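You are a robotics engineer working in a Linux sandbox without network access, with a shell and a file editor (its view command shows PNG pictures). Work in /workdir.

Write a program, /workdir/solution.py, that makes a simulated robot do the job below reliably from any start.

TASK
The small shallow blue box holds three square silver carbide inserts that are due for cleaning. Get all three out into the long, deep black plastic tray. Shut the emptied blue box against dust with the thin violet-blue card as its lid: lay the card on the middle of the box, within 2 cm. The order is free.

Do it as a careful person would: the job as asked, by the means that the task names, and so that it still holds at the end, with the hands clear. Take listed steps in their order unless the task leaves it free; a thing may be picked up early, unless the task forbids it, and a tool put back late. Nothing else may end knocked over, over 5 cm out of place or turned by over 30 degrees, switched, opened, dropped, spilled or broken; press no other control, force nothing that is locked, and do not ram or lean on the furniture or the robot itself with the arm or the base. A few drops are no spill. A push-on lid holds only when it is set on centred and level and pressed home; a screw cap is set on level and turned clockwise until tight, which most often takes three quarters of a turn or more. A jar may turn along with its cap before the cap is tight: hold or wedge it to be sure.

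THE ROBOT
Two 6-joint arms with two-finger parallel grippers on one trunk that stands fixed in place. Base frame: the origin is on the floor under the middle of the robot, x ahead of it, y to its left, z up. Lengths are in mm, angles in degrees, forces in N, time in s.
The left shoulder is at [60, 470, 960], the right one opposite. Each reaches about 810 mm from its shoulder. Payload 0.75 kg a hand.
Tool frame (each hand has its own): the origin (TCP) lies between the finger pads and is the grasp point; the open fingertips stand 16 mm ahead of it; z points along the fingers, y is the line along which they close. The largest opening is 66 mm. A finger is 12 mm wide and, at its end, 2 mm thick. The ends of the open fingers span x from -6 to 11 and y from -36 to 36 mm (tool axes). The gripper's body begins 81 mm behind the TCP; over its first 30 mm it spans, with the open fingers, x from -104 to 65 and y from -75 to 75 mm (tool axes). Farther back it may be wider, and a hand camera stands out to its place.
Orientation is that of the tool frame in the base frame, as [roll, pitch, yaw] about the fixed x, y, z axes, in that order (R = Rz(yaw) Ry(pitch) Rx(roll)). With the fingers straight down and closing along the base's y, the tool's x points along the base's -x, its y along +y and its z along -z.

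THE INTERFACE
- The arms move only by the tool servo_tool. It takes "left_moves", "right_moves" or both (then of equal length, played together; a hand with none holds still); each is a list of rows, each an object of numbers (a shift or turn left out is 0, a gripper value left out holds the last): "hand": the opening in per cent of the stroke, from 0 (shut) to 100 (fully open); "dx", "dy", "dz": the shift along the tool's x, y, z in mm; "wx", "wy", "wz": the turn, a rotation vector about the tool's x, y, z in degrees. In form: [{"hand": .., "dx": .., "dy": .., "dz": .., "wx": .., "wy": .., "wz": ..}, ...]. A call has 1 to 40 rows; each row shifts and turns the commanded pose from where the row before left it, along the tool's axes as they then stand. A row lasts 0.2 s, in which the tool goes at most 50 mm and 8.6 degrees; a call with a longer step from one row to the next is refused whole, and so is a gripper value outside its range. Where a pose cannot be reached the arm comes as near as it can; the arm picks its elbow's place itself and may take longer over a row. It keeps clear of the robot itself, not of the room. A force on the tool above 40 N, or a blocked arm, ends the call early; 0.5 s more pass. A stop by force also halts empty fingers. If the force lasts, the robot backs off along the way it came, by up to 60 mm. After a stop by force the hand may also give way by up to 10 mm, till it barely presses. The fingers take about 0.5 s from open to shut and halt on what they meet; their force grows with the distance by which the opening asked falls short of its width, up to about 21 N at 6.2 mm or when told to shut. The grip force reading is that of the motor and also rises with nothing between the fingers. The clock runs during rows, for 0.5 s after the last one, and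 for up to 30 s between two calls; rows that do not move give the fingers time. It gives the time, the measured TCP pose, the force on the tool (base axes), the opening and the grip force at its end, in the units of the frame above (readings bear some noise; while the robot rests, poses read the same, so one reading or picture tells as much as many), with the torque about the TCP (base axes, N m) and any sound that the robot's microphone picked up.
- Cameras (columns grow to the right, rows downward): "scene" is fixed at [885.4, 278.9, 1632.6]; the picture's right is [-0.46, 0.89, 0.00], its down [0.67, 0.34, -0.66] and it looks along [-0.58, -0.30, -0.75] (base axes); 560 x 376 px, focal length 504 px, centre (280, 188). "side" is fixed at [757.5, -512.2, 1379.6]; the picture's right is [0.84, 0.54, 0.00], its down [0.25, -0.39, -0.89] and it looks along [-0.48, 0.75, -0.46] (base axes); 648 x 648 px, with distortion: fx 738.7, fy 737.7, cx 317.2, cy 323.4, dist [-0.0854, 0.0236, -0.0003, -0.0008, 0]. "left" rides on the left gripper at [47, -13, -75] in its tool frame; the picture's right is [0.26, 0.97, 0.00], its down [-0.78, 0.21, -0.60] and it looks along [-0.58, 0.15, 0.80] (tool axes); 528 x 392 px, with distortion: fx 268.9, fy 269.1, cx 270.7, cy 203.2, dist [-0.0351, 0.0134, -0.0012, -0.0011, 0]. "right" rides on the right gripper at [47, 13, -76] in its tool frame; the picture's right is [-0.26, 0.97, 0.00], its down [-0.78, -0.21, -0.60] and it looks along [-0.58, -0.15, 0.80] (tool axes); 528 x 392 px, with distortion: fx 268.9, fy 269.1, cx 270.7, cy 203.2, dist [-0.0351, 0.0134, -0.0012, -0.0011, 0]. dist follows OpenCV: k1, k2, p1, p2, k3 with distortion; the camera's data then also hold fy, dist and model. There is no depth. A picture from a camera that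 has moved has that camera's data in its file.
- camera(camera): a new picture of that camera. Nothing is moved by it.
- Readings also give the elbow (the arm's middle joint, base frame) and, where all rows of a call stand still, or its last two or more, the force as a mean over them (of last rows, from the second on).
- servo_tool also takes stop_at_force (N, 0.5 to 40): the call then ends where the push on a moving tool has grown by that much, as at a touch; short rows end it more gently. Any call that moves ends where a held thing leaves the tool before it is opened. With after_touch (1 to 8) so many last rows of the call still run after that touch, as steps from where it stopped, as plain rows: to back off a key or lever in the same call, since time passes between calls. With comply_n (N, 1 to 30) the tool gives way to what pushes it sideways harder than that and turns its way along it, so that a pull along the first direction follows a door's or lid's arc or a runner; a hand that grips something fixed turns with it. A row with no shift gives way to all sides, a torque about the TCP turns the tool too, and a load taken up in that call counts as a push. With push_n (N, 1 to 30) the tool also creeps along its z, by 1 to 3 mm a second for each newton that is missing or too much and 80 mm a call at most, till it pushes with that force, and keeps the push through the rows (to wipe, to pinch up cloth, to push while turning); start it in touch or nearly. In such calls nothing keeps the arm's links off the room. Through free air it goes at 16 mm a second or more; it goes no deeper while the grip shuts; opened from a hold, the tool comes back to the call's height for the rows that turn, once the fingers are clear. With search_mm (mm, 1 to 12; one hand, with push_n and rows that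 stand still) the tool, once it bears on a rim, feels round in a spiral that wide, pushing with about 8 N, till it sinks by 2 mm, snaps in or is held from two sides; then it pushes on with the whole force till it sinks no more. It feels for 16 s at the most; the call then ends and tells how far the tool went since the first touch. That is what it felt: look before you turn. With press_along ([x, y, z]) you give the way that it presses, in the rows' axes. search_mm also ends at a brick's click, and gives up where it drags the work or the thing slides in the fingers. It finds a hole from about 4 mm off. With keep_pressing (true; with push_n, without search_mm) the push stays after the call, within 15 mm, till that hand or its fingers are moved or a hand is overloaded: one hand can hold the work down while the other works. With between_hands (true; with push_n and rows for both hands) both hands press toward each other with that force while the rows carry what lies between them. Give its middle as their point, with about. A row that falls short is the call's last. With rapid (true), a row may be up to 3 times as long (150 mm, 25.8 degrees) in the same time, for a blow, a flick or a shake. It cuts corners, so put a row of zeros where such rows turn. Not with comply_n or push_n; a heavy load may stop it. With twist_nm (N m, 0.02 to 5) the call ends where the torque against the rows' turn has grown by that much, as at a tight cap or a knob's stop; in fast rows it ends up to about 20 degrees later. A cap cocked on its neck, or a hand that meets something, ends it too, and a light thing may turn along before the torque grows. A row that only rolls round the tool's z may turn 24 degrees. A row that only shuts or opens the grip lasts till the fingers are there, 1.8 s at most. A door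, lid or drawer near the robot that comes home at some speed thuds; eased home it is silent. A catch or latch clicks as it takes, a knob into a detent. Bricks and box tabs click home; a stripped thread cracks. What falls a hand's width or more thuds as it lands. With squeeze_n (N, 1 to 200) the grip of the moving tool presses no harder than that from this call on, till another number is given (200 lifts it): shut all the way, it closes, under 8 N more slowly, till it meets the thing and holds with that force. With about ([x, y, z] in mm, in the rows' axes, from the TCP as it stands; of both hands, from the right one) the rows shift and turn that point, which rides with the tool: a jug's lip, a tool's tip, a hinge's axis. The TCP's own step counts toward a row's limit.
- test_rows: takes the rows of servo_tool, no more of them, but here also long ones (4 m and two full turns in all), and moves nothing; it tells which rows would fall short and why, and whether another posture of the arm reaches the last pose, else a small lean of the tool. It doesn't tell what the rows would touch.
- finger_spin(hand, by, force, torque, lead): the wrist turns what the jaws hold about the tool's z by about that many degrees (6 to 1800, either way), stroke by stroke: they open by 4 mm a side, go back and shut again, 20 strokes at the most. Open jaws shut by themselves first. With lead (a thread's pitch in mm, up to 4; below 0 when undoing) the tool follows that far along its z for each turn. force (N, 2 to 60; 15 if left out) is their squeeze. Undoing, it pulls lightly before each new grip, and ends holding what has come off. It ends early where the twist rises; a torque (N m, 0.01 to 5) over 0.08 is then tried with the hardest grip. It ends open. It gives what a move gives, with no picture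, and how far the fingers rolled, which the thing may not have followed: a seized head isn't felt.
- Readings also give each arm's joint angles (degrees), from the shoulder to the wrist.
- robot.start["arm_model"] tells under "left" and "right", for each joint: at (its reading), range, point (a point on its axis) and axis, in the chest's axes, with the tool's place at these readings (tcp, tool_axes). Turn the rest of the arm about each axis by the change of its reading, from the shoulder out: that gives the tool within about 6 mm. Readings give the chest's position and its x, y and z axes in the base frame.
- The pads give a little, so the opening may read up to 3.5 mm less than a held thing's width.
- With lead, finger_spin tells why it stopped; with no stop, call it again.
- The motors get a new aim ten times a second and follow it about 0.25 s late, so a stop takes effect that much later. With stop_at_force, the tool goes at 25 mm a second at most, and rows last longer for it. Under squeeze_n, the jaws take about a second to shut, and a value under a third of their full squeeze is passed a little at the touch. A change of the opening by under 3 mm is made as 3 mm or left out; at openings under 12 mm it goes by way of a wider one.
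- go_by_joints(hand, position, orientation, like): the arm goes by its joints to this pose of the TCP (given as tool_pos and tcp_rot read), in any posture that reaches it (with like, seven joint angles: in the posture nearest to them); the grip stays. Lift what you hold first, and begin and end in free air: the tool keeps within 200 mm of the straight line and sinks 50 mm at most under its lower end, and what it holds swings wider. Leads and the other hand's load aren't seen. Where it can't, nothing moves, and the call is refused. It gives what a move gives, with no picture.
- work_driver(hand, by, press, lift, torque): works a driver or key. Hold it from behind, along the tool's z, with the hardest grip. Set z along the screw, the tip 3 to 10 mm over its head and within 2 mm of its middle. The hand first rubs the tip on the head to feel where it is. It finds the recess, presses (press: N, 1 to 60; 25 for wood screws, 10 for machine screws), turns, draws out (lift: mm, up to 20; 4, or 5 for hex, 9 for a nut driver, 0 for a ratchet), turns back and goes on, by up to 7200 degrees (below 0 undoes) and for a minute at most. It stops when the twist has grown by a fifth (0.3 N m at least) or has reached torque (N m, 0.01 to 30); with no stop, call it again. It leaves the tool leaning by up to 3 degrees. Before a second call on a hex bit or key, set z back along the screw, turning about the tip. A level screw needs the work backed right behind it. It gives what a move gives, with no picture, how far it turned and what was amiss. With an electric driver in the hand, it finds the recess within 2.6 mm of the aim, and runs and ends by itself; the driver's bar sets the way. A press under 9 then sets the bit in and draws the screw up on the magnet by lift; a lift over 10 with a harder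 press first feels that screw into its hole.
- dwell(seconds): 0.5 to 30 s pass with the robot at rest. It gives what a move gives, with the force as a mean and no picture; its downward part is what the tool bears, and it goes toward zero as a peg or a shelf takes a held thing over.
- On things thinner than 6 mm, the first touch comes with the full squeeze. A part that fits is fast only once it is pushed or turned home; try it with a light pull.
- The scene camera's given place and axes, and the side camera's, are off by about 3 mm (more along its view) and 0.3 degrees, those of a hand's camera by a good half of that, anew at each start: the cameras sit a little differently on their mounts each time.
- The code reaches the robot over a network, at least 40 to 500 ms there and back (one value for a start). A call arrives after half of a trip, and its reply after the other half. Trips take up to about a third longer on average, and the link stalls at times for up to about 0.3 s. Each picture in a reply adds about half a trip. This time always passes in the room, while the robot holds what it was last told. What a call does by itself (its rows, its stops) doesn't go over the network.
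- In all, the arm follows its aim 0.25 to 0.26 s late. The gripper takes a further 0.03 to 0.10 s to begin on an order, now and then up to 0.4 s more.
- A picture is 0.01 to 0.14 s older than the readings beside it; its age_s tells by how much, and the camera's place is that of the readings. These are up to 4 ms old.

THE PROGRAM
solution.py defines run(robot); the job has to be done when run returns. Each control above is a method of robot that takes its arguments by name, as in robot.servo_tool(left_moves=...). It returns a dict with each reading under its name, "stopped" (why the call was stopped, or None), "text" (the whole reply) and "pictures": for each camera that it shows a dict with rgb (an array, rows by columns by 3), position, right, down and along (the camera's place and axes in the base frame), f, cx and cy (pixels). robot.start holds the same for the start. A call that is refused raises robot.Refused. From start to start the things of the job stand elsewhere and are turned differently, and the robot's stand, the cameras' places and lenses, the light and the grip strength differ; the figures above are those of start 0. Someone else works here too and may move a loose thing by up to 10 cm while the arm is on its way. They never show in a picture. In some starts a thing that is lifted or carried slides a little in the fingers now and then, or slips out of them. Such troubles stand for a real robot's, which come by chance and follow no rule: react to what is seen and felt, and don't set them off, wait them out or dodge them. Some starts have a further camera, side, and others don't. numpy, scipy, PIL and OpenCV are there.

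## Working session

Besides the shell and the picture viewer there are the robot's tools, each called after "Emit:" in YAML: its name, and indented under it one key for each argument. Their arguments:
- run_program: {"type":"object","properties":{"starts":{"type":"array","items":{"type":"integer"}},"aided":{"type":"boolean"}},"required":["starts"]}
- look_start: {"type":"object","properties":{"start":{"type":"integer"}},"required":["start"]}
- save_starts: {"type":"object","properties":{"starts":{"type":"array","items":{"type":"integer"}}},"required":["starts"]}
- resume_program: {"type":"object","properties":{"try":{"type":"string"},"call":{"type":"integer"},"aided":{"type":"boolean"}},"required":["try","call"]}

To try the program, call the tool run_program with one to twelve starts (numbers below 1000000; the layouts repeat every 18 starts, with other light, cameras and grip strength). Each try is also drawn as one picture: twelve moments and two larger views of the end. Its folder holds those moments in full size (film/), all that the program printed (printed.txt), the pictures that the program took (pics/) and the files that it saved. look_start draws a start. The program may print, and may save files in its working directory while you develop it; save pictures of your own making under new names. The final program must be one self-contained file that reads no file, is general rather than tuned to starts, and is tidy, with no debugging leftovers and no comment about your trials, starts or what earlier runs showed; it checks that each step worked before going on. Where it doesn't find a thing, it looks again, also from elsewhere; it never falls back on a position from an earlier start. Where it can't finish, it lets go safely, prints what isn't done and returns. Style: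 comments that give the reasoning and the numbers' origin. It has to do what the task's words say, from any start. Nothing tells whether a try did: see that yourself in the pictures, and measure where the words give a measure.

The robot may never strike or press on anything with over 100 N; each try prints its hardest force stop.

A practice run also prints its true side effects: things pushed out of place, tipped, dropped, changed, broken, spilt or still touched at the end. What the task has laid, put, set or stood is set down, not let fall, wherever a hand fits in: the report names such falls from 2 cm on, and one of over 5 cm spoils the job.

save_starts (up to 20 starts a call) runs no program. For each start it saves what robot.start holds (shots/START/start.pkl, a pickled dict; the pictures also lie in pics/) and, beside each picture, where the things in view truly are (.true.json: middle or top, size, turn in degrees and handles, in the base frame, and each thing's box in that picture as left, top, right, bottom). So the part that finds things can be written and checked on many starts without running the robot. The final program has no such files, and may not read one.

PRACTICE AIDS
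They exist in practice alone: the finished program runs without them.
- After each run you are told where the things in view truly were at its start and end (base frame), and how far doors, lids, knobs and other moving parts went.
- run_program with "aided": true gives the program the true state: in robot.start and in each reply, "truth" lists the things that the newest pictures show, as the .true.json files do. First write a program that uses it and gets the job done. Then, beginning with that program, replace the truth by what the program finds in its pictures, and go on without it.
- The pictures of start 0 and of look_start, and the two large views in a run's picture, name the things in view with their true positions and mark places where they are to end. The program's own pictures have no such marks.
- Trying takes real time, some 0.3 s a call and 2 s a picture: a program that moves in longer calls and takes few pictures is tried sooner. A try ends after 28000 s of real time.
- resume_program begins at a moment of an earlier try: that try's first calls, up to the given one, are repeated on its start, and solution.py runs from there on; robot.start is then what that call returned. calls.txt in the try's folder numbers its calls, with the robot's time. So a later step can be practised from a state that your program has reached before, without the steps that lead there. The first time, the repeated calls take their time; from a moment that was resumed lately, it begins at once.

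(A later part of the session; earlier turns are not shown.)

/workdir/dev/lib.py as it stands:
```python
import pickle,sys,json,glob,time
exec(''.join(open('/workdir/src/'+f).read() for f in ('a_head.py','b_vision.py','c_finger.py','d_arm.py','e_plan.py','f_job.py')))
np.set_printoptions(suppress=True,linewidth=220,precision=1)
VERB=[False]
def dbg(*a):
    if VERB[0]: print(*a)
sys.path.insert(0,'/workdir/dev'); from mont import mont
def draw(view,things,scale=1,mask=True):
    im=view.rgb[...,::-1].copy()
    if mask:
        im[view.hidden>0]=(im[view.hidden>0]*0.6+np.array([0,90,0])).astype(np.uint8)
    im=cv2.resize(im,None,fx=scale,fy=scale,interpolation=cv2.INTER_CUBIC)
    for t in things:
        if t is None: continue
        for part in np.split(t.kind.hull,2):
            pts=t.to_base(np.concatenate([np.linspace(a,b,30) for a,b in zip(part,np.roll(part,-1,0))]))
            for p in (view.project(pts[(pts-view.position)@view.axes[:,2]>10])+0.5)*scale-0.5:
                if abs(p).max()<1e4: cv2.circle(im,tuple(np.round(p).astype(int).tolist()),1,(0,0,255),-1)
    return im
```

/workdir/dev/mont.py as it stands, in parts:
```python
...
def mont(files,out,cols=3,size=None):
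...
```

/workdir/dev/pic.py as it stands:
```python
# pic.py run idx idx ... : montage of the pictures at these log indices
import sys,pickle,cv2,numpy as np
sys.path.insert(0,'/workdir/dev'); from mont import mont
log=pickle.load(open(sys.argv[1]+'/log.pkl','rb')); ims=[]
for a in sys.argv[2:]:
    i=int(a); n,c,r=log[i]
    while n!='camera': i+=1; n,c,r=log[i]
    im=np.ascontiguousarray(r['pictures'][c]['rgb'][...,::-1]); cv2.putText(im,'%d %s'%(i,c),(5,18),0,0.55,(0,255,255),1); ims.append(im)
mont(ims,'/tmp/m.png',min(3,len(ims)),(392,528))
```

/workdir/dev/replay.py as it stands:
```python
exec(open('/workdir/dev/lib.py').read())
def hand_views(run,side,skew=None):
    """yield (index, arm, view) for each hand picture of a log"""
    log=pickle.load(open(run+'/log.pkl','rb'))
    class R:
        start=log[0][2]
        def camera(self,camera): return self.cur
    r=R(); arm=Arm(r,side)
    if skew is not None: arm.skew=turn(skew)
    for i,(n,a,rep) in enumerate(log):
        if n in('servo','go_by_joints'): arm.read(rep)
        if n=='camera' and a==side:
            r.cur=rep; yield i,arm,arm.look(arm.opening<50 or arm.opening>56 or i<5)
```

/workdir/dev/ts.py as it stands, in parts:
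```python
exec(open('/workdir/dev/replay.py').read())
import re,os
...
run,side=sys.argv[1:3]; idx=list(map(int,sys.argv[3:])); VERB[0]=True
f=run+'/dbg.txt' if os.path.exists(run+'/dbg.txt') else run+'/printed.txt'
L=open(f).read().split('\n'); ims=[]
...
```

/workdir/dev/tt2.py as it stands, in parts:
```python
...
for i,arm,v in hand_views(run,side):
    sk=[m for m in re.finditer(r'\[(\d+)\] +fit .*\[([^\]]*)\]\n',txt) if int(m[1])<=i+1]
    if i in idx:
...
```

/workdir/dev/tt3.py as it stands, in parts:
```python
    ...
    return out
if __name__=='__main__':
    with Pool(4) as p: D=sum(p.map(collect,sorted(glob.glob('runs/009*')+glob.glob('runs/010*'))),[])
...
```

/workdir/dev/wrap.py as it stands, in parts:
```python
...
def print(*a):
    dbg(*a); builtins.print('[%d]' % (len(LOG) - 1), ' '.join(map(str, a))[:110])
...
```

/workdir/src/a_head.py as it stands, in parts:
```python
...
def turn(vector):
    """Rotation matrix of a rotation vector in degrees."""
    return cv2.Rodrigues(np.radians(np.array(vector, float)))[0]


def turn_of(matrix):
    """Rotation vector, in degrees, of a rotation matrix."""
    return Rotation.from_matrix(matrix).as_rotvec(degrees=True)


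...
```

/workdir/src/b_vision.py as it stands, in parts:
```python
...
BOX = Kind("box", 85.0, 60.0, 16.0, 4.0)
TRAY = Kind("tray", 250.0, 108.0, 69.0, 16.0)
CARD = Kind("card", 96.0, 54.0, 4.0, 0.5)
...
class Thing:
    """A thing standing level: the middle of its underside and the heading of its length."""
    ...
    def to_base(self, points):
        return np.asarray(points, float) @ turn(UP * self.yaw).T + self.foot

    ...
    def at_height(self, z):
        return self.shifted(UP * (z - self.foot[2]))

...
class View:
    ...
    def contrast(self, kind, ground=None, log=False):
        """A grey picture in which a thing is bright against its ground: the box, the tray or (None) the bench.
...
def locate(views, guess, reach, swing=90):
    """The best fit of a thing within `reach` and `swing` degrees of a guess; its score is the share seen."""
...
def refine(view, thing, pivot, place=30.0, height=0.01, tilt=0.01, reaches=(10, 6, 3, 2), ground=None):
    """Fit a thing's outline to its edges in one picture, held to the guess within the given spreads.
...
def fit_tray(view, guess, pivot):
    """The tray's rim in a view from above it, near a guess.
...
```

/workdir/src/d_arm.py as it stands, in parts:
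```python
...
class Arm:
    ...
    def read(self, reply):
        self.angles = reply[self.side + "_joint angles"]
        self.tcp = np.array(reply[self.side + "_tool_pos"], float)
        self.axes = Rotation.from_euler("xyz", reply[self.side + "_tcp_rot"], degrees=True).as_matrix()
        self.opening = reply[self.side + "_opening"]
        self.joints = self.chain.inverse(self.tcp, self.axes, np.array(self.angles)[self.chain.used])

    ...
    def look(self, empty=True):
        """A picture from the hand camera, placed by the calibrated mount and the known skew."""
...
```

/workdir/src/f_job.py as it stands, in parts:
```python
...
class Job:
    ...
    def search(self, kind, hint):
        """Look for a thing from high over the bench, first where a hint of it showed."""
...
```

```bash
cd /workdir && awk -F'[][]' '$2>=97 && $2<=260' runs/012_start1/dbg.txt | grep -v -E 'scale|lower|tray  *tray| 0\.0$'| cut -c1-170 | head -70
```

```text
[97] Trying again: the insert isn't in the fingers
[101]     fit box at (333.6, 32.5, 884.3), turned -90.4 0.93/1.00 [ 3.2 -3.5 -0. ]
[101]       cand insert at (341.1, 10.8, 888.3), turned 0.0 55 -> [341.3  10.9 888.3] 1 1.0
[101]       cand insert at (341.1, 49.8, 888.3), turned 0.0 51 -> [341.2  49.9 888.3] 0 1.0
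[103]     in tray [] 0
[105]     in tray [] 0
[107]     in tray [] 0
[107] take insert at (341.2, 49.9, 888.3), turned 0.4 hold(op 23 turn 180 lean -5 roll 0 shift [-0.7  0. ] up 0 cost 1.5 short 0.6 box)
[110]     fit box at (333.8, 31.1, 882.1), turned -89.6 0.79/0.97 [ 3.5 -3.8 -0. ]
[110]       cand insert at (341.2, 48.4, 886.1), turned 0.0 61 -> [341.1  48.4 886.1] 1 1.0
[110]   hover 30 err [ 0.5  1.5 31.7]
[114]     fit box at (334.0, 30.4, 882.4), turned -89.2 0.65/0.96 [ 3.5 -3.6 -0. ]
[114]       cand insert at (341.1, 47.6, 886.4), turned 0.0 61 -> [341.3  47.7 886.4] 1 1.0
[114]   hover 7 err [-0.1  0.8  5.1]
[120]     fit box at (334.2, 30.3, 882.5), turned -89.3 0.63/0.96 [ 3.3 -3.6 -0. ]
[120]       cand insert at (341.3, 47.7, 886.5), turned 0.0 61 -> [341.6  47.5 886.5] 1 0.98
[120]   down: off [-0.8  2.2  0.3] tilt [0.7 0.4 0. ]
[121]   grip 14.3
[123] drop hold(op 22 turn 0 lean 0 roll 0 shift [-85.   0.] up 0 cost 1.7 short 0.0 None) [461.  119.  884.3]
[125]     in tray [] 0
[137]       cand insert at (462.1, 117.7, 886.5), turned 0.0 77 -> [461.9 117.7 886.5] -3 1.0
[137]     in tray [insert at (461.9, 117.7, 886.5), turned -2.5] 1
[139]     fit box at (334.5, 29.2, 884.0), turned -90.4 0.93/1.00 [ 3.1 -3.6 -0. ]
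[139]       cand insert at (342.0, 8.2, 888.0), turned 0.0 55 -> [342.1   8.2 888. ] 1 1.0
[141]       cand insert at (461.7, 116.9, 888.0), turned 0.0 80 -> [462. 117. 888.] -2 1.0
[141]     in tray [insert at (462.0, 117.0, 888.0), turned -2.4] 1
[143]       cand insert at (466.2, 123.8, 888.0), turned 80.0 62 -> [465.9 123.3 888. ] 87 1.0
[143]     in tray [insert at (465.9, 123.3, 888.0), turned 86.7] 1
[145]       cand insert at (462.1, 117.4, 888.0), turned 0.0 78 -> [462.3 117.5 888. ] -2 1.0
[145]     in tray [insert at (462.3, 117.5, 888.0), turned -2.4] 1
[145] take insert at (342.1, 8.2, 888.0), turned 1.2 hold(op 20 turn 270 lean 5 roll 3 shift [0.7 0. ] up 0 cost 3.1 short 0.8 box)
[148]     fit box at (335.1, 28.8, 883.4), turned -89.7 0.80/0.96 [ 3.1 -3.7 -0. ]
[148]       cand insert at (342.9, 7.4, 887.4), turned 0.0 54 -> [342.9   7.4 887.4] 2 1.0
[148]   hover 30 err [-0.8 -0.7 28.2]
[150]     fit box at (335.5, 28.4, 883.7), turned -89.6 0.60/0.92 [ 3.1 -3.5 -0. ]
[150]       cand insert at (342.9, 6.6, 887.7), turned 0.0 48 -> [343.2   7.  887.7] 2 1.0
[150]   hover 7 err [0.1 0.2 7.9]
[156]     fit box at (335.5, 27.6, 883.8), turned -89.5 0.57/0.91 [ 2.9 -3.5 -0. ]
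[156]       cand insert at (343.2, 6.2, 887.8), turned 0.0 54 -> [343.3   6.2 887.8] 2 1.0
[156]   down: off [-1.3  0.7  0.6] tilt [0.3 0.8 0. ]
[157]   grip 13.9
[159] drop hold(op 22 turn 0 lean 5 roll 7 shift [-55.  -8.] up 0 cost 1.5 short 0.0 None) [473.   87.4 885.7]
[161]     in tray [] 1
[173]       cand insert at (459.1, 118.6, 887.8), turned 0.0 80 -> [459.2 118.2 887.8] -2 1.0
[173]       cand insert at (468.1, 86.3, 887.8), turned 0.0 74 -> [468.2  86.6 887.8] -2 1.0
[173]     in tray [insert at (459.2, 118.2, 887.8), turned -1.6, insert at (468.2, 86.6, 887.8), turned -2.3] 2
[175]     fit box at (338.8, 27.4, 883.4), turned -90.3 0.92/1.00 [ 2.7 -3.5 -0. ]
[177]       cand insert at (459.0, 116.6, 887.4), turned 0.0 80 -> [458.9 116.6 887.4] -2 1.0
[177]       cand insert at (468.0, 85.1, 887.4), turned 0.0 77 -> [467.9  85.1 887.4] -3 1.0
[177]     in tray [insert at (458.9, 116.6, 887.4), turned -2.0, insert at (467.9, 85.1, 887.4), turned -2.7] 2
[179]       cand insert at (462.5, 122.4, 887.4), turned 0.0 67 -> [462.4 122.4 887.4] -2 1.0
[179]       cand insert at (471.5, 90.2, 887.4), turned 0.0 57 -> [471.6  90.5 887.4] -2 1.0
[179]     in tray [insert at (462.4, 122.4, 887.4), turned -1.6, insert at (471.6, 90.5, 887.4), turned -2.1] 2
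[181]       cand insert at (467.7, 85.1, 887.4), turned 0.0 76 -> [467.9  85.3 887.4] -2 1.0
[181]       cand insert at (458.7, 117.3, 887.4), turned 0.0 76 -> [459.  116.9 887.4] -2 1.0
[181]     in tray [insert at (467.9, 85.3, 887.4), turned -2.4, insert at (459.0, 116.9, 887.4), turned -2.0] 2
[183]       cand insert at (377.8, 50.6, 883.4), turned 0.0 10 -> [377.1  50.9 883.4] 0 0.62
[185]     fit box at (339.3, 26.2, 882.5), turned -90.4 0.92/1.00 [ 2.2 -3.7  0. ]
[185]       cand insert at (378.6, 49.4, 882.5), turned 0.0 13 -> [377.5  49.5 882.5] 0 0.83
[185] take insert at (377.5, 49.5, 882.5), turned -0.5 hold(op 23 turn 180 lean -10 roll 0 shift [-3.4  0. ] up 0 cost 6.3 short 2.3 box)
[188] Trying again: the insert is no longer under the hand
[191]     fit box at (339.6, 26.7, 883.2), turned -90.5 0.93/1.00 [ 2.3 -3.7  0. ]
[193]       cand insert at (459.4, 116.0, 887.2), turned 0.0 80 -> [459.7 116.  887.2] -2 1.0
[193]       cand insert at (468.4, 84.5, 887.2), turned 0.0 74 -> [468.7  84.3 887.2] -3 1.0
[193]     in tray [insert at (459.7, 116.0, 887.2), turned -2.0, insert at (468.7, 84.3, 887.2), turned -2.8] 2
[195]       cand insert at (462.8, 120.9, 887.2), turned 0.0 70 -> [462.9 120.8 887.2] -2 1.0
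[195]       cand insert at (471.8, 88.7, 887.2), turned 0.0 59 -> [472.1  89.2 887.2] -2 1.0
[195]     in tray [insert at (462.9, 120.8, 887.2), turned -2.0, insert at (472.1, 89.2, 887.2), turned -2.0] 2
[197]       cand insert at (459.4, 116.4, 887.2), turned 0.0 78 -> [459.2 116.1 887.2] -3 1.0
[197]       cand insert at (468.4, 84.2, 887.2), turned 0.0 76 -> [468.2  84.5 887.2] -2 1.0
```

```bash
cd /workdir && for s in 3 7 9; do echo == $s; grep -E "take insert|make room|Trying|INJECT" runs/012_start$s/dbg.txt | cut -c1-190 | head -22; done; python3 - <<'E'
import pickle,cv2,numpy as np,sys
sys.path.insert(0,'dev'); from mont import mont
ims=[]
for s,idx in ((1,(185,188)),(3,(124,147)),(7,(197,213)),(9,(155,186,204))):
    log=pickle.load(open(f'runs/012_start{s}/log.pkl','rb'))
    for i in idx:
        n,c,r=log[i]; im=np.ascontiguousarray(r['pictures'][c]['rgb'][...,::-1]); cv2.putText(im,'%d: %d %s'%(s,i,c),(5,18),0,0.55,(0,255,255),1); ims.append(im)
mont(ims,'/tmp/m.png',3,(392,528))
E
```

```text
== 3
[10] take insert at (388.1, -47.9, 887.4), turned 0.7 hold(op 23 turn 90 lean 5 roll 0 shift [0.7 0. ] up 0 cost 0.1 short 0.0 None)
[37] take insert at (390.3, -25.0, 887.8), turned 1.1 hold(op 23 turn 90 lean 10 roll 0 shift [-0.6  0. ] up 0 cost 0.8 short 0.0 None)
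[51] INJECT
[52] Trying again: the insert isn't in the fingers
[59] take insert at (392.4, -9.0, 887.8), turned 1.3 hold(op 20 turn 90 lean 10 roll 0 shift [1.4 0. ] up 0 cost 1.6 short 0.0 None)
[75] INJECT
[77] Trying again: the insert isn't in the fingers
[81] take insert at (394.0, -9.1, 888.0), turned 0.3 hold(op 23 turn 180 lean -15 roll 0 shift [-2.1  0. ] up 0 cost 2.0 short 0.0 None)
[96] INJECT
[97] Trying again: the insert isn't in the fingers
[111] take insert at (435.8, -23.3, 882.9), turned 24.7 hold(op 28 turn 157.5 lean -20 roll 0 shift [-2.9  0. ] up 0 cost 4.9 short 0.0 None)
[124] Trying again: the insert is no longer under the hand
[137] take insert at (434.9, -23.8, 882.9), turned 24.7 hold(op 28 turn 157.5 lean -20 roll 0 shift [-2.9  0. ] up 0 cost 4.8 short 0.0 None)
[147] Trying again: the insert is no longer under the hand
[160] take insert at (434.8, -23.8, 883.1), turned 24.2 hold(op 28 turn 157.5 lean -20 roll 0 shift [-2.9  0. ] up 0 cost 4.8 short 0.0 None)
[172] Trying again: the insert is no longer under the hand
[185] take insert at (434.7, -23.8, 883.2), turned 24.7 hold(op 28 turn 157.5 lean -20 roll 0 shift [-2.9  0. ] up 0 cost 4.7 short 0.0 None)
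[200] Trying again: the insert is no longer under the hand
[213] take insert at (434.5, -24.3, 882.9), turned 24.6 hold(op 28 turn 157.5 lean -20 roll 0 shift [-2.9  0. ] up 0 cost 4.6 short 0.0 None)
[227] Trying again: the insert is no longer under the hand
[240] take insert at (434.1, -24.3, 883.1), turned 24.5 hold(op 28 turn 157.5 lean -20 roll 0 shift [-2.9  0. ] up 0 cost 4.6 short 0.0 None)
[253] Trying again: the insert is no longer under the hand
== 7
[11] take insert at (340.5, -99.5, 881.5), turned 84.9 hold(op 23 turn 180 lean 0 roll 0 shift [0. 0.] up 0 cost 1.8 short 0.0 None)
[24] INJECT
[26] Trying again: the insert isn't in the fingers
[30] take insert at (337.7, -95.9, 881.0), turned 85.3 hold(op 23 turn 180 lean 0 roll 0 shift [0. 0.] up 0 cost 1.8 short 0.0 None)
[45] Trying again: a move didn't finish: stopped in row 6 (right hand): the held thing left the tool; the commanded pose is now the measured one
[50] take insert at (333.9, -96.4, 881.5), turned -3.0 hold(op 23 turn 270 lean 0 roll 0 shift [0. 0.] up 0 cost 1.8 short 0.0 None)
[85] take insert at (334.8, -71.1, 881.2), turned 84.8 hold(op 23 turn 180 lean 10 roll 0 shift [1.4 0. ] up 0 cost 2.1 short 0.0 None)
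[100] INJECT
[101] Trying again: the insert isn't in the fingers
[111] take insert at (338.1, -56.3, 881.6), turned 85.2 hold(op 23 turn 90 lean 0 roll 0 shift [0. 0.] up 0 cost 0.8 short 0.0 None)
[127] Trying again: a move didn't finish: stopped in row 5 (right hand): the held thing left the tool; the commanded pose is now the measured one
[138] take insert at (339.7, -55.4, 881.1), turned 84.9 hold(op 20 turn 90 lean 5 roll 0 shift [0.7 0. ] up 0 cost 2.2 short 0.4 box)
[151] INJECT
[153] Trying again: the insert isn't in the fingers
[163] take insert at (341.2, -57.1, 881.3), turned 84.8 hold(op 20 turn 90 lean 5 roll 0 shift [0.7 0. ] up 0 cost 2.0 short 0.2 box)
[179] INJECT
[180] Trying again: the insert isn't in the fingers
[194] take insert at (380.9, -90.0, 876.2), turned 6.7 hold(op 23 turn 180 lean -35 roll 0 shift [-9.  0.] up 0 cost 9.4 short 1.4 insert)
[197] Trying again: the insert is no longer under the hand
[210] take insert at (380.6, -90.6, 875.7), turned 6.5 hold(op 23 turn 180 lean -35 roll 0 shift [-9.  0.] up 0 cost 9.7 short 1.5 insert)
[213] Trying again: the insert is no longer under the hand
[226] take insert at (380.0, -89.9, 875.7), turned 6.3 hold(op 23 turn 180 lean -35 roll -3 shift [-9.  0.] up 0 cost 9.9 short 1.5 insert)
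== 9
[10] take insert at (390.1, 28.5, 883.3), turned -2.2 hold(op 23 turn 270 lean 10 roll 0 shift [1.4 0. ] up 0 cost 0.3 short 0.0 None)
[23] INJECT
[25] Trying again: the insert isn't in the fingers
[29] take insert at (387.9, 28.7, 883.2), turned -1.6 hold(op 23 turn 270 lean 10 roll 0 shift [1.4 0. ] up 0 cost 0.6 short 0.2 insert)
[61] take insert at (385.1, 4.8, 883.4), turned -2.0 hold(op 23 turn 270 lean 10 roll 0 shift [1.4 0. ] up 0 cost 0.6 short 0.0 None)
[73] INJECT
[74] Trying again: the insert isn't in the fingers
[84] take insert at (388.1, 45.8, 883.9), turned -2.8 hold(op 23 turn 180 lean -5 roll 0 shift [-0.7  0. ] up 0 cost 0.9 short 0.0 None)
[97] INJECT
[99] Trying again: the insert isn't in the fingers
[109] take insert at (388.1, 52.8, 884.0), turned -1.0 hold(op 23 turn 270 lean 5 roll 0 shift [0.7 0. ] up 0 cost 0.7 short 0.5 box)
[149] take insert at (430.5, 14.5, 879.1), turned -0.9 hold(op 23 turn 180 lean -20 roll 0 shift [-2.9  0. ] up 0 cost 2.8 short 0.0 None)
[155] Trying again: the insert is no longer under the hand
[168] take insert at (430.1, 14.4, 879.3), turned -1.5 hold(op 23 turn 180 lean -20 roll 0 shift [-2.9  0. ] up 0 cost 2.7 short 0.0 None)
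[186] Trying again: the insert is no longer under the hand
[199] take insert at (429.9, 14.0, 879.3), turned -1.4 hold(op 23 turn 180 lean -20 roll 0 shift [-2.9  0. ] up 0 cost 2.7 short 0.0 None)
[204] Trying again: the insert is no longer under the hand
[217] take insert at (429.8, 14.3, 879.6), turned -0.9 hold(op 23 turn 180 lean -20 roll 0 shift [-2.9  0. ] up 0 cost 2.7 short 0.0 None)
[225] Trying again: the insert is no longer under the hand
[238] take insert at (429.5, 14.2, 879.4), turned -1.6 hold(op 23 turn 180 lean -20 roll 0 shift [-2.9  0. ] up 0 cost 2.6 short 0.0 None)
[245] Trying again: the insert is no longer under the hand
[258] take insert at (429.8, 14.3, 879.5), turned -1.8 hold(op 23 turn 180 lean -20 roll 0 shift [-2.9  0. ] up 0 cost 2.6 short 0.0 None)
```

View /tmp/m.png

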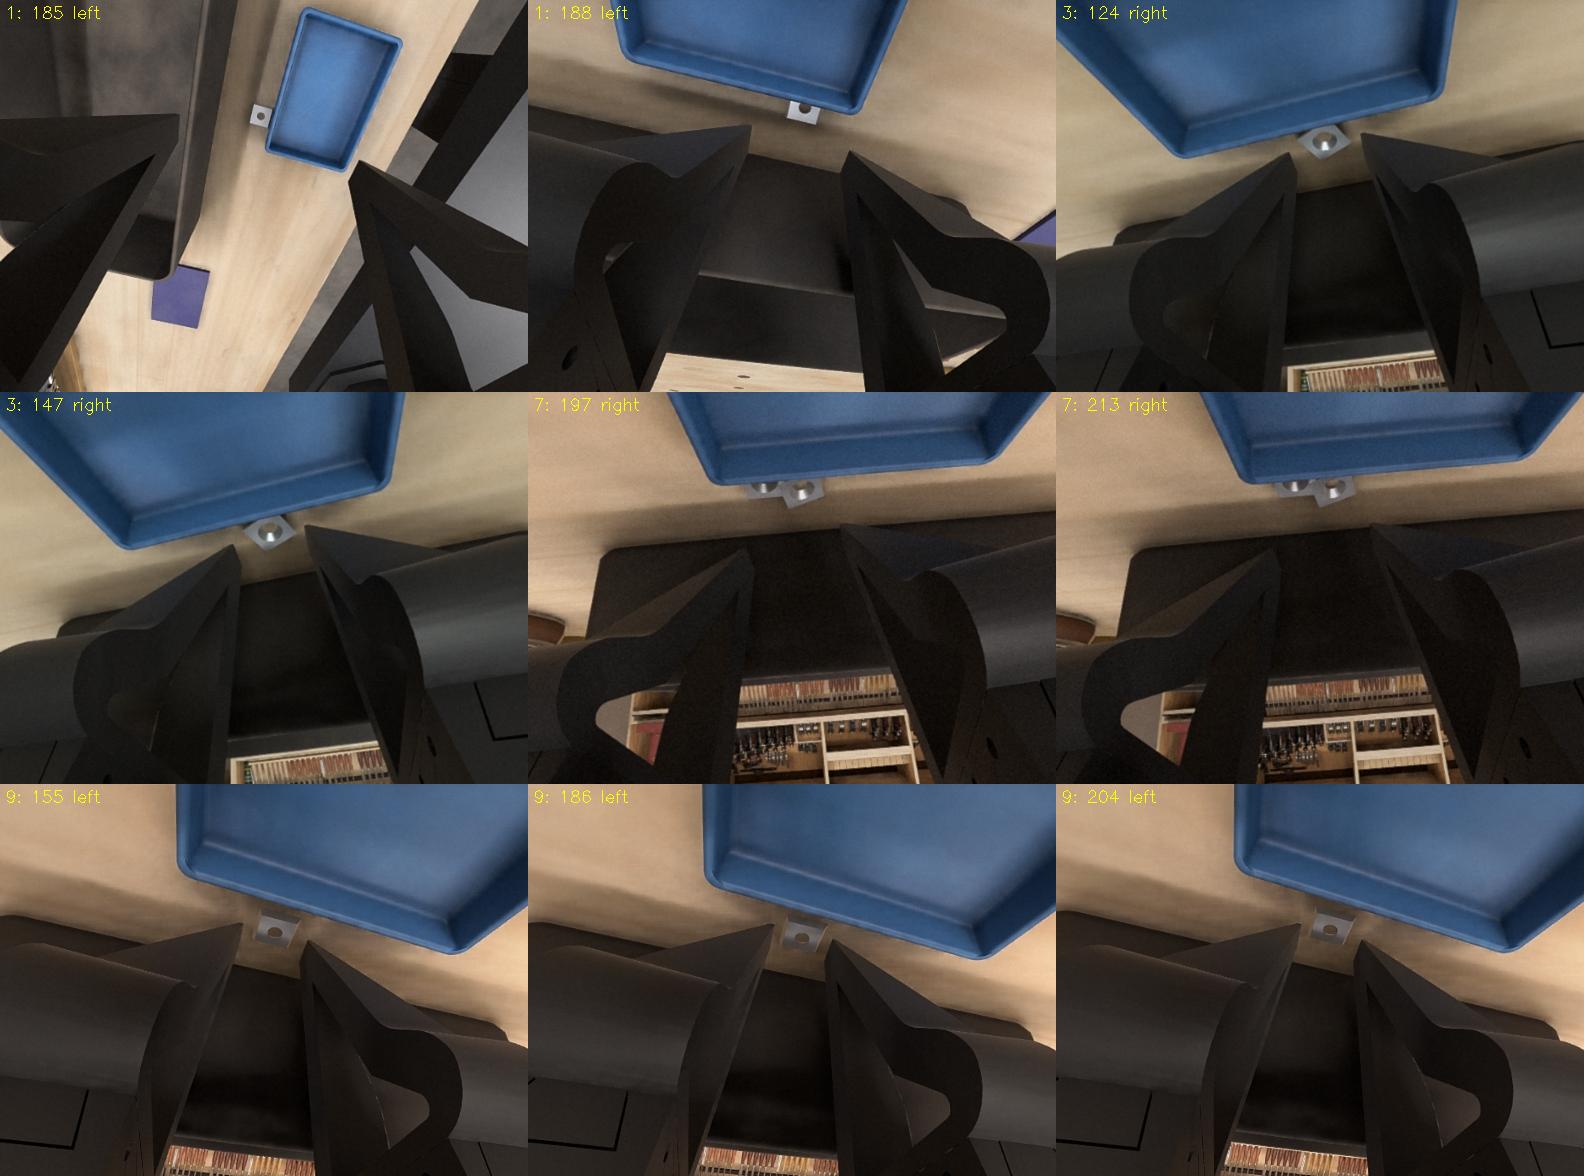

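```bash
cd /workdir && grep -E "take insert|make room|Trying|INJECT|in tray|drop|DESYNC" runs/012_start16/dbg.txt | cut -c1-220; grep -c DESYNC runs/012*/dbg.txt;  echo; grep -E "take insert|make room|Trying|INJECT|DESYNC|grip|down" runs/012_start8/dbg.txt | cut -c1-220
```

```text
[8]     in tray [] 0
[10] take insert at (437.6, -43.7, 882.1), turned -2.3 hold(op 23 turn 270 lean -15 roll 0 shift [-2.1  0. ] up 0 cost 2.5 short 0.0 None)
[26] drop hold(op 22 turn 0 lean -10 roll 20 shift [ 75.  -18.7] up 0 cost 10.0 short 1.5 tray) [573.8 -95.5 887.8]
[26] INJECT
[27] Trying again: the insert isn't in the fingers
[33]     in tray [insert at (521.9, -77.9, 882.1), turned 83.3] 1
[33] take insert at (437.3, -18.3, 882.1), turned -2.2 hold(op 23 turn 270 lean -15 roll 3 shift [-0.1  0. ] up 0 cost 4.4 short 0.2 insert)
[54] drop hold(op 22 turn 0 lean -10 roll 20 shift [ 80.  -23.7] up 0 cost 14.4 short 2.1 tray) [ 581.4 -100.1  882.7]
[54] INJECT
[55] Trying again: the insert isn't in the fingers
[59] take insert at (445.0, -17.8, 882.0), turned 86.4 hold(op 23 turn 180 lean -20 roll 0 shift [-0.9  0. ] up 0 cost 3.7 short 0.0 None)
[78] drop hold(op 22 turn 0 lean -10 roll 20 shift [ 80.  -23.7] up 0 cost 14.9 short 2.1 tray) [ 581.4 -100.1  882.7]
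[78] INJECT
[80] Trying again: the insert isn't in the fingers
[84] take insert at (446.9, 2.0, 882.2), turned -3.2 hold(op 23 turn 270 lean -25 roll 3 shift [-3.6  0. ] up 0 cost 5.3 short 0.5 box)
[101] drop hold(op 22 turn 0 lean -25 roll 20 shift [ 20.  -18.7] up 8 cost 15.1 short 0.3 tray) [578.6 -40.  892. ]
[101] INJECT
[102] Trying again: the insert isn't in the fingers
[109]     in tray [insert at (524.0, -79.2, 882.1), turned 85.5] 1
[111]     in tray [insert at (525.9, -79.4, 882.1), turned -3.5] 1
[113]     in tray [] 1
[113] take insert at (451.8, -15.2, 882.1), turned -2.6 hold(op 23 turn 180 lean -30 roll 0 shift [-4.3  0. ] up 0 cost 3.8 short 0.0 None)
[134] drop hold(op 22 turn 0 lean -5 roll 20 shift [ 85.  -23.7] up 0 cost 11.1 short 0.3 tray) [ 575.9 -105.   882.3]
[136]     in tray [insert at (523.1, -77.3, 883.1), turned -3.7] 1
[150]     in tray [insert at (523.8, -81.1, 883.1), turned -3.5, insert at (580.3, -116.0, 883.1), turned 82.8] 2
[154]     in tray [insert at (524.0, -80.8, 882.1), turned -3.5, insert at (580.7, -115.8, 882.1), turned 82.9] 2
[156]     in tray [insert at (523.2, -80.7, 882.1), turned 86.4, insert at (579.9, -115.6, 882.1), turned 83.3] 2
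[158]     in tray [insert at (575.1, -113.7, 882.1), turned 82.4, insert at (522.8, -79.8, 882.1), turned 45.6] 3
[166]     in tray [] 3
[168] make room box at (444.4, -26.1, 883.0), turned -95.8 tray at (558.0, -28.5, 883.1), turned -95.2 [-9.6  0.9  0. ] hold(op 0 turn 0 lean 30 roll 0 shift [0 0] up 0 cost 3.6 short 0.0 None)
runs/012_start1/dbg.txt:0
runs/012_start16/dbg.txt:0
runs/012_start3/dbg.txt:0
runs/012_start7/dbg.txt:0
runs/012_start8/dbg.txt:0
runs/012_start9/dbg.txt:0

[12] take insert at (333.9, -47.8, 885.0), turned -0.6 hold(op 23 turn 270 lean 0 roll 0 shift [0. 0.] up 0 cost 1.8 short 0.0 None)
[31]   down: off [-0.7  2.3 -0.8] tilt [-1.3 -0.2  0. ]
[32]   grip 14.1
[34] INJECT
[35] Trying again: the insert isn't in the fingers
[39] take insert at (344.5, -5.1, 884.9), turned 89.3 hold(op 23 turn 180 lean -10 roll 0 shift [-1.4  0. ] up 0 cost 2.1 short 0.0 None)
[50]   down: off [ 0.9  0.8 -0.4] tilt [-0.9  0.5  0. ]
[51]   grip 14.3
[52] INJECT
[54] Trying again: the insert isn't in the fingers
[58] take insert at (345.7, -6.9, 885.8), turned 88.5 hold(op 23 turn 180 lean -5 roll 0 shift [-0.7  0. ] up 0 cost 1.9 short 0.0 None)
[73]   down: off [-1.3 -0.7 -0.5] tilt [-0.3 -0.2  0. ]
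[74]   grip 14.3
[76] INJECT
[77] Trying again: the insert isn't in the fingers
[81] take insert at (344.9, -22.6, 885.0), turned -2.0 hold(op 23 turn 180 lean -5 roll 0 shift [-0.7  0. ] up 0 cost 1.7 short 0.6 insert)
[97]   down: off [ 1.3 -1.8 -1. ] tilt [-0.5  0.6  0. ]
[98]   grip 14.1
[99] INJECT
[101] Trying again: the insert isn't in the fingers
[105] take insert at (346.7, -24.6, 884.8), turned 83.8 hold(op 23 turn 90 lean 0 roll 0 shift [0. 0.] up 0 cost 0.9 short 0.0 None)
[119]   down: off [ 0.8  0.1 -1.3] tilt [-0.3  0.9  0. ]
[120]   grip 14.1
[141] take insert at (344.5, -54.3, 884.9), turned 80.9 hold(op 23 turn 180 lean 0 roll 0 shift [0. 0.] up 0 cost 1.7 short 0.0 None)
[155]   down: off [-0.8  0.9 -0.9] tilt [-0.9  0.6  0. ]
[156]   grip 14.1
[176] take insert at (363.5, -27.1, 883.8), turned 61.6 hold(op 28 turn 112.5 lean -10 roll 0 shift [2.6 0. ] up 0 cost 5.4 short 0.0 None)
[189]   down: off [ 1.7 -0.4 -1.9] tilt [-1.1  0.4  0. ]
[190]   grip 16.1
[191] Trying again: the insert isn't in the fingers
[196] take insert at (364.6, -31.4, 884.1), turned 64.7 hold(op 28 turn 112.5 lean -10 roll 0 shift [0.6 0. ] up 0 cost 4.8 short 0.6 box)
[207]   down: off [ 1.4  0.6 -1.7] tilt [-0.8  0.4  0. ]
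[208]   grip 16.3
[209] Trying again: the insert isn't in the fingers
[214] take insert at (365.8, -35.1, 883.5), turned 73.7 hold(op 28 turn 112.5 lean -10 roll 0 shift [2.6 0. ] up 0 cost 5.7 short 0.2 box)
[225]   down: off [ 0.7 -0.4 -1.5] tilt [-0.9  0.5  0. ]
[226]   grip 17.4
[228] Trying again: a move didn't finish: stopped in row 4 (right hand): the held thing left the tool; the commanded pose is now the measured one
[234] take insert at (365.5, -39.8, 883.5), turned 78.9 hold(op 23 turn 90 lean -10 roll 0 shift [2.6 0. ] up 0 cost 4.8 short 1.2 box)
[246]   down: off [-0.4 -0.5 -1.4] tilt [-1.   0.3  0. ]
[247]   grip 14.3
[281] make room box at (355.7, -44.8, 875.2), turned -86.1 tray at (449.2, -43.0, 875.1), turned -84.8 [-23.8  -2.2   0. ] hold(op 0 turn 0 lean 20 roll 0 shift [0 0] up 0 cost 1.2 short 0.0 None)
[301] make room box at (346.9, -44.6, 875.7), turned -85.5 tray at (449.2, -43.0, 875.1), turned -84.8 [-16.1  -1.5   0. ] hold(op 0 turn 0 lean 15 roll 0 shift [0 0] up 0 cost 1.1 short 0.0 None)
[322] Trying again: the card is no longer under the hand
[339]   down: off [-0.1  2.4 -1.8] tilt [-0.  -0.3  0. ]
[340]   grip 53.7
```

```bash
cd /workdir && grep -E "  tray tray" runs/012_start16/dbg.txt | cut -c1-220; python3 dev/pic.py runs/012_start16 154 156 158 136 150 113
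```

```text
[8]     tray tray at (557.9, -19.9, 883.2), turned -92.2 0.94 wrong 0.00
[33]     tray tray at (560.7, -19.3, 878.1), turned -92.1 0.93 wrong 0.01
[109]     tray tray at (562.2, -20.4, 878.1), turned -92.1 0.90 wrong 0.02
[111]     tray tray at (563.6, -19.3, 878.1), turned -92.1 0.89 wrong 0.03
[113]     tray tray at (554.9, -19.3, 878.1), turned -91.8 0.83 wrong 0.01
[136]     tray tray at (561.8, -19.4, 879.1), turned -91.7 0.87 wrong 0.05
[150]     tray tray at (564.2, -21.1, 879.1), turned -92.2 0.95 wrong 0.09
[154]     tray tray at (563.9, -21.0, 878.1), turned -92.2 0.96 wrong 0.08
[156]     tray tray at (571.3, -24.1, 878.1), turned -92.1 0.91 wrong 0.08
[158]     tray tray at (556.8, -21.8, 878.1), turned -91.7 0.83 wrong 0.02
[166]     tray tray at (558.0, -28.5, 883.1), turned -95.2 0.91 wrong 0.01
```

View /tmp/m.png

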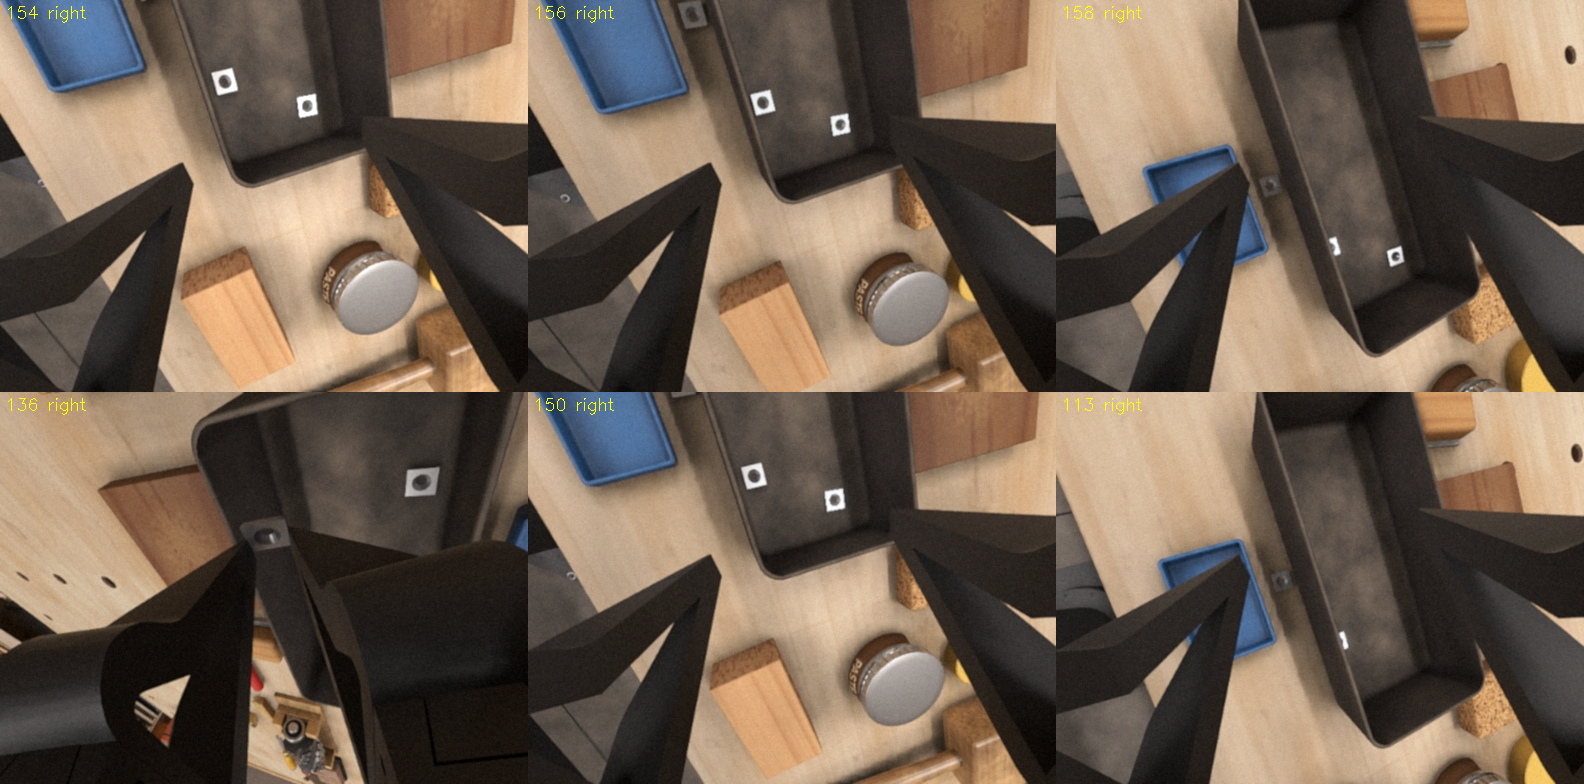

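```bash
cd /workdir && cat > dev/tt5.py <<'E'
exec(open('/workdir/dev/replay.py').read())
import re,os
def replay(run):
    """yield (i, job, view, line) at each logged tray fit, with things as they were just before"""
    f=run+'/dbg.txt' if os.path.exists(run+'/dbg.txt') else run+'/printed.txt'
    by={}
    for l in open(f):
        m=re.match(r'\[(\d+)\]',l)
        if m: by.setdefault(int(m[1]),[]).append(l)
    log=pickle.load(open(run+'/log.pkl','rb'))
    class R:
        start=log[0][2]
        def camera(self,camera): return self.cur
    r=R(); J=Job(r)
    for i,(n,a,rep) in enumerate(log):
        if n in('servo','go_by_joints'):
            for arm in J.arms: arm.read(rep)
        if n=='camera' and a in('left','right'):
            arm=J.arm=J.arms[a=='right']; r.cur=rep
            lines=by.get(i,[])
            if any('tray tray' in l for l in lines) or len(arm.mounts)<3:
                v=arm.look(arm.opening>60)
                for l in lines:
                    if 'tray tray' in l: yield i,J,v,l; break
        for l in by.get(i,[]):
            m=re.search(r'(fit|tray|survey|relocated) (box|tray|card) at \(([^)]*)\), turned (\S+) \S+(?: \[(.*)\])?',l)
            if m:
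                k={'box':BOX,'tray':TRAY,'card':CARD}[m[2]]; J.things[k]=Thing(k,eval(m[3]),float(m[4]))
                if m[5]: J.arm.skew=turn([float(x) for x in m[5].split()]); J.arm.levelled=True
if __name__=='__main__':
    idx=list(map(int,sys.argv[2:])); ims=[]
    for i,J,v,l in replay(sys.argv[1]):
        if i in idx:
            guess=J.tray.at_height(J.bench); rough=locate([v],guess,30,6); print(i,l.strip(),'guess',guess,'rough',rough)
            for side in (0,5,-5):
                for swing in (0,3,-3):
                    f,c=refine(v,Thing(TRAY,rough.to_base([0,side,0]),guess.yaw+swing),J.arm.tcp,place=5.0,height=4.0,tilt=0.7,reaches=(12,7,4,3)); print('   ',f,round(f.score,2),turn_of(c))
            f=fit_tray(v,guess,J.arm.tcp); ims.append(draw(v,[f],2)); c=v.contrast(TRAY); ims.append(cv2.cvtColor(cv2.resize(cv2.normalize(c,None,0,255,cv2.NORM_MINMAX).astype(np.uint8),None,fx=2,fy=2),cv2.COLOR_GRAY2BGR))
    mont(ims,'/tmp/m.png',2,(560,754))
E
python3 dev/tt5.py runs/012_start16 156 158
```

```text
156 [156]     tray tray at (571.3, -24.1, 878.1), turned -92.1 0.91 wrong 0.08 guess tray at (563.9, -21.0, 878.1), turned -92.2 rough tray at (563.9, -21.0, 878.1), turned -95.2
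    tray at (562.3, -19.3, 874.3), turned -92.1 0.88 [ 0.3 -0.3  0. ]
    tray at (562.3, -19.3, 874.3), turned -92.1 0.89 [ 0.3 -0.3  0. ]
    tray at (562.4, -19.3, 874.3), turned -92.2 0.88 [ 0.3 -0.4  0. ]
    tray at (562.9, -19.4, 874.3), turned -92.1 0.88 [ 0.3 -0.5  0. ]
    tray at (562.9, -19.4, 874.3), turned -92.1 0.89 [ 0.3 -0.6  0. ]
    tray at (562.9, -19.3, 874.4), turned -92.2 0.89 [ 0.3 -0.5  0. ]
    tray at (561.7, -19.3, 874.2), turned -92.1 0.88 [ 0.3 -0.1  0. ]
    tray at (561.6, -19.3, 874.2), turned -92.1 0.88 [ 0.3 -0.1  0. ]
    tray at (561.7, -19.2, 874.2), turned -92.1 0.88 [ 0.3 -0.1  0. ]
158 [158]     tray tray at (556.8, -21.8, 878.1), turned -91.7 0.83 wrong 0.02 guess tray at (571.3, -24.1, 878.1), turned -92.1 rough tray at (553.3, -16.9, 878.1), turned -92.1
    tray at (555.8, -21.7, 872.1), turned -91.8 0.82 [0.1 0.8 0. ]
    tray at (556.9, -21.6, 872.4), turned -91.8 0.81 [0.1 0.4 0. ]
    tray at (555.8, -21.6, 872.1), turned -91.8 0.82 [0.1 0.8 0. ]
    tray at (557.8, -21.8, 872.8), turned -91.8 0.79 [0.1 0.  0. ]
    tray at (558.1, -21.7, 872.9), turned -91.8 0.77 [ 0.1 -0.1  0. ]
    tray at (558.1, -21.8, 872.9), turned -91.8 0.78 [ 0.1 -0.1  0. ]
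    tray at (555.6, -21.8, 872.0), turned -91.8 0.82 [0.1 0.9 0. ]
    tray at (555.6, -21.8, 872.0), turned -91.8 0.82 [0.1 0.9 0. ]
    tray at (555.6, -21.6, 872.0), turned -91.8 0.82 [0.1 0.9 0. ]
```

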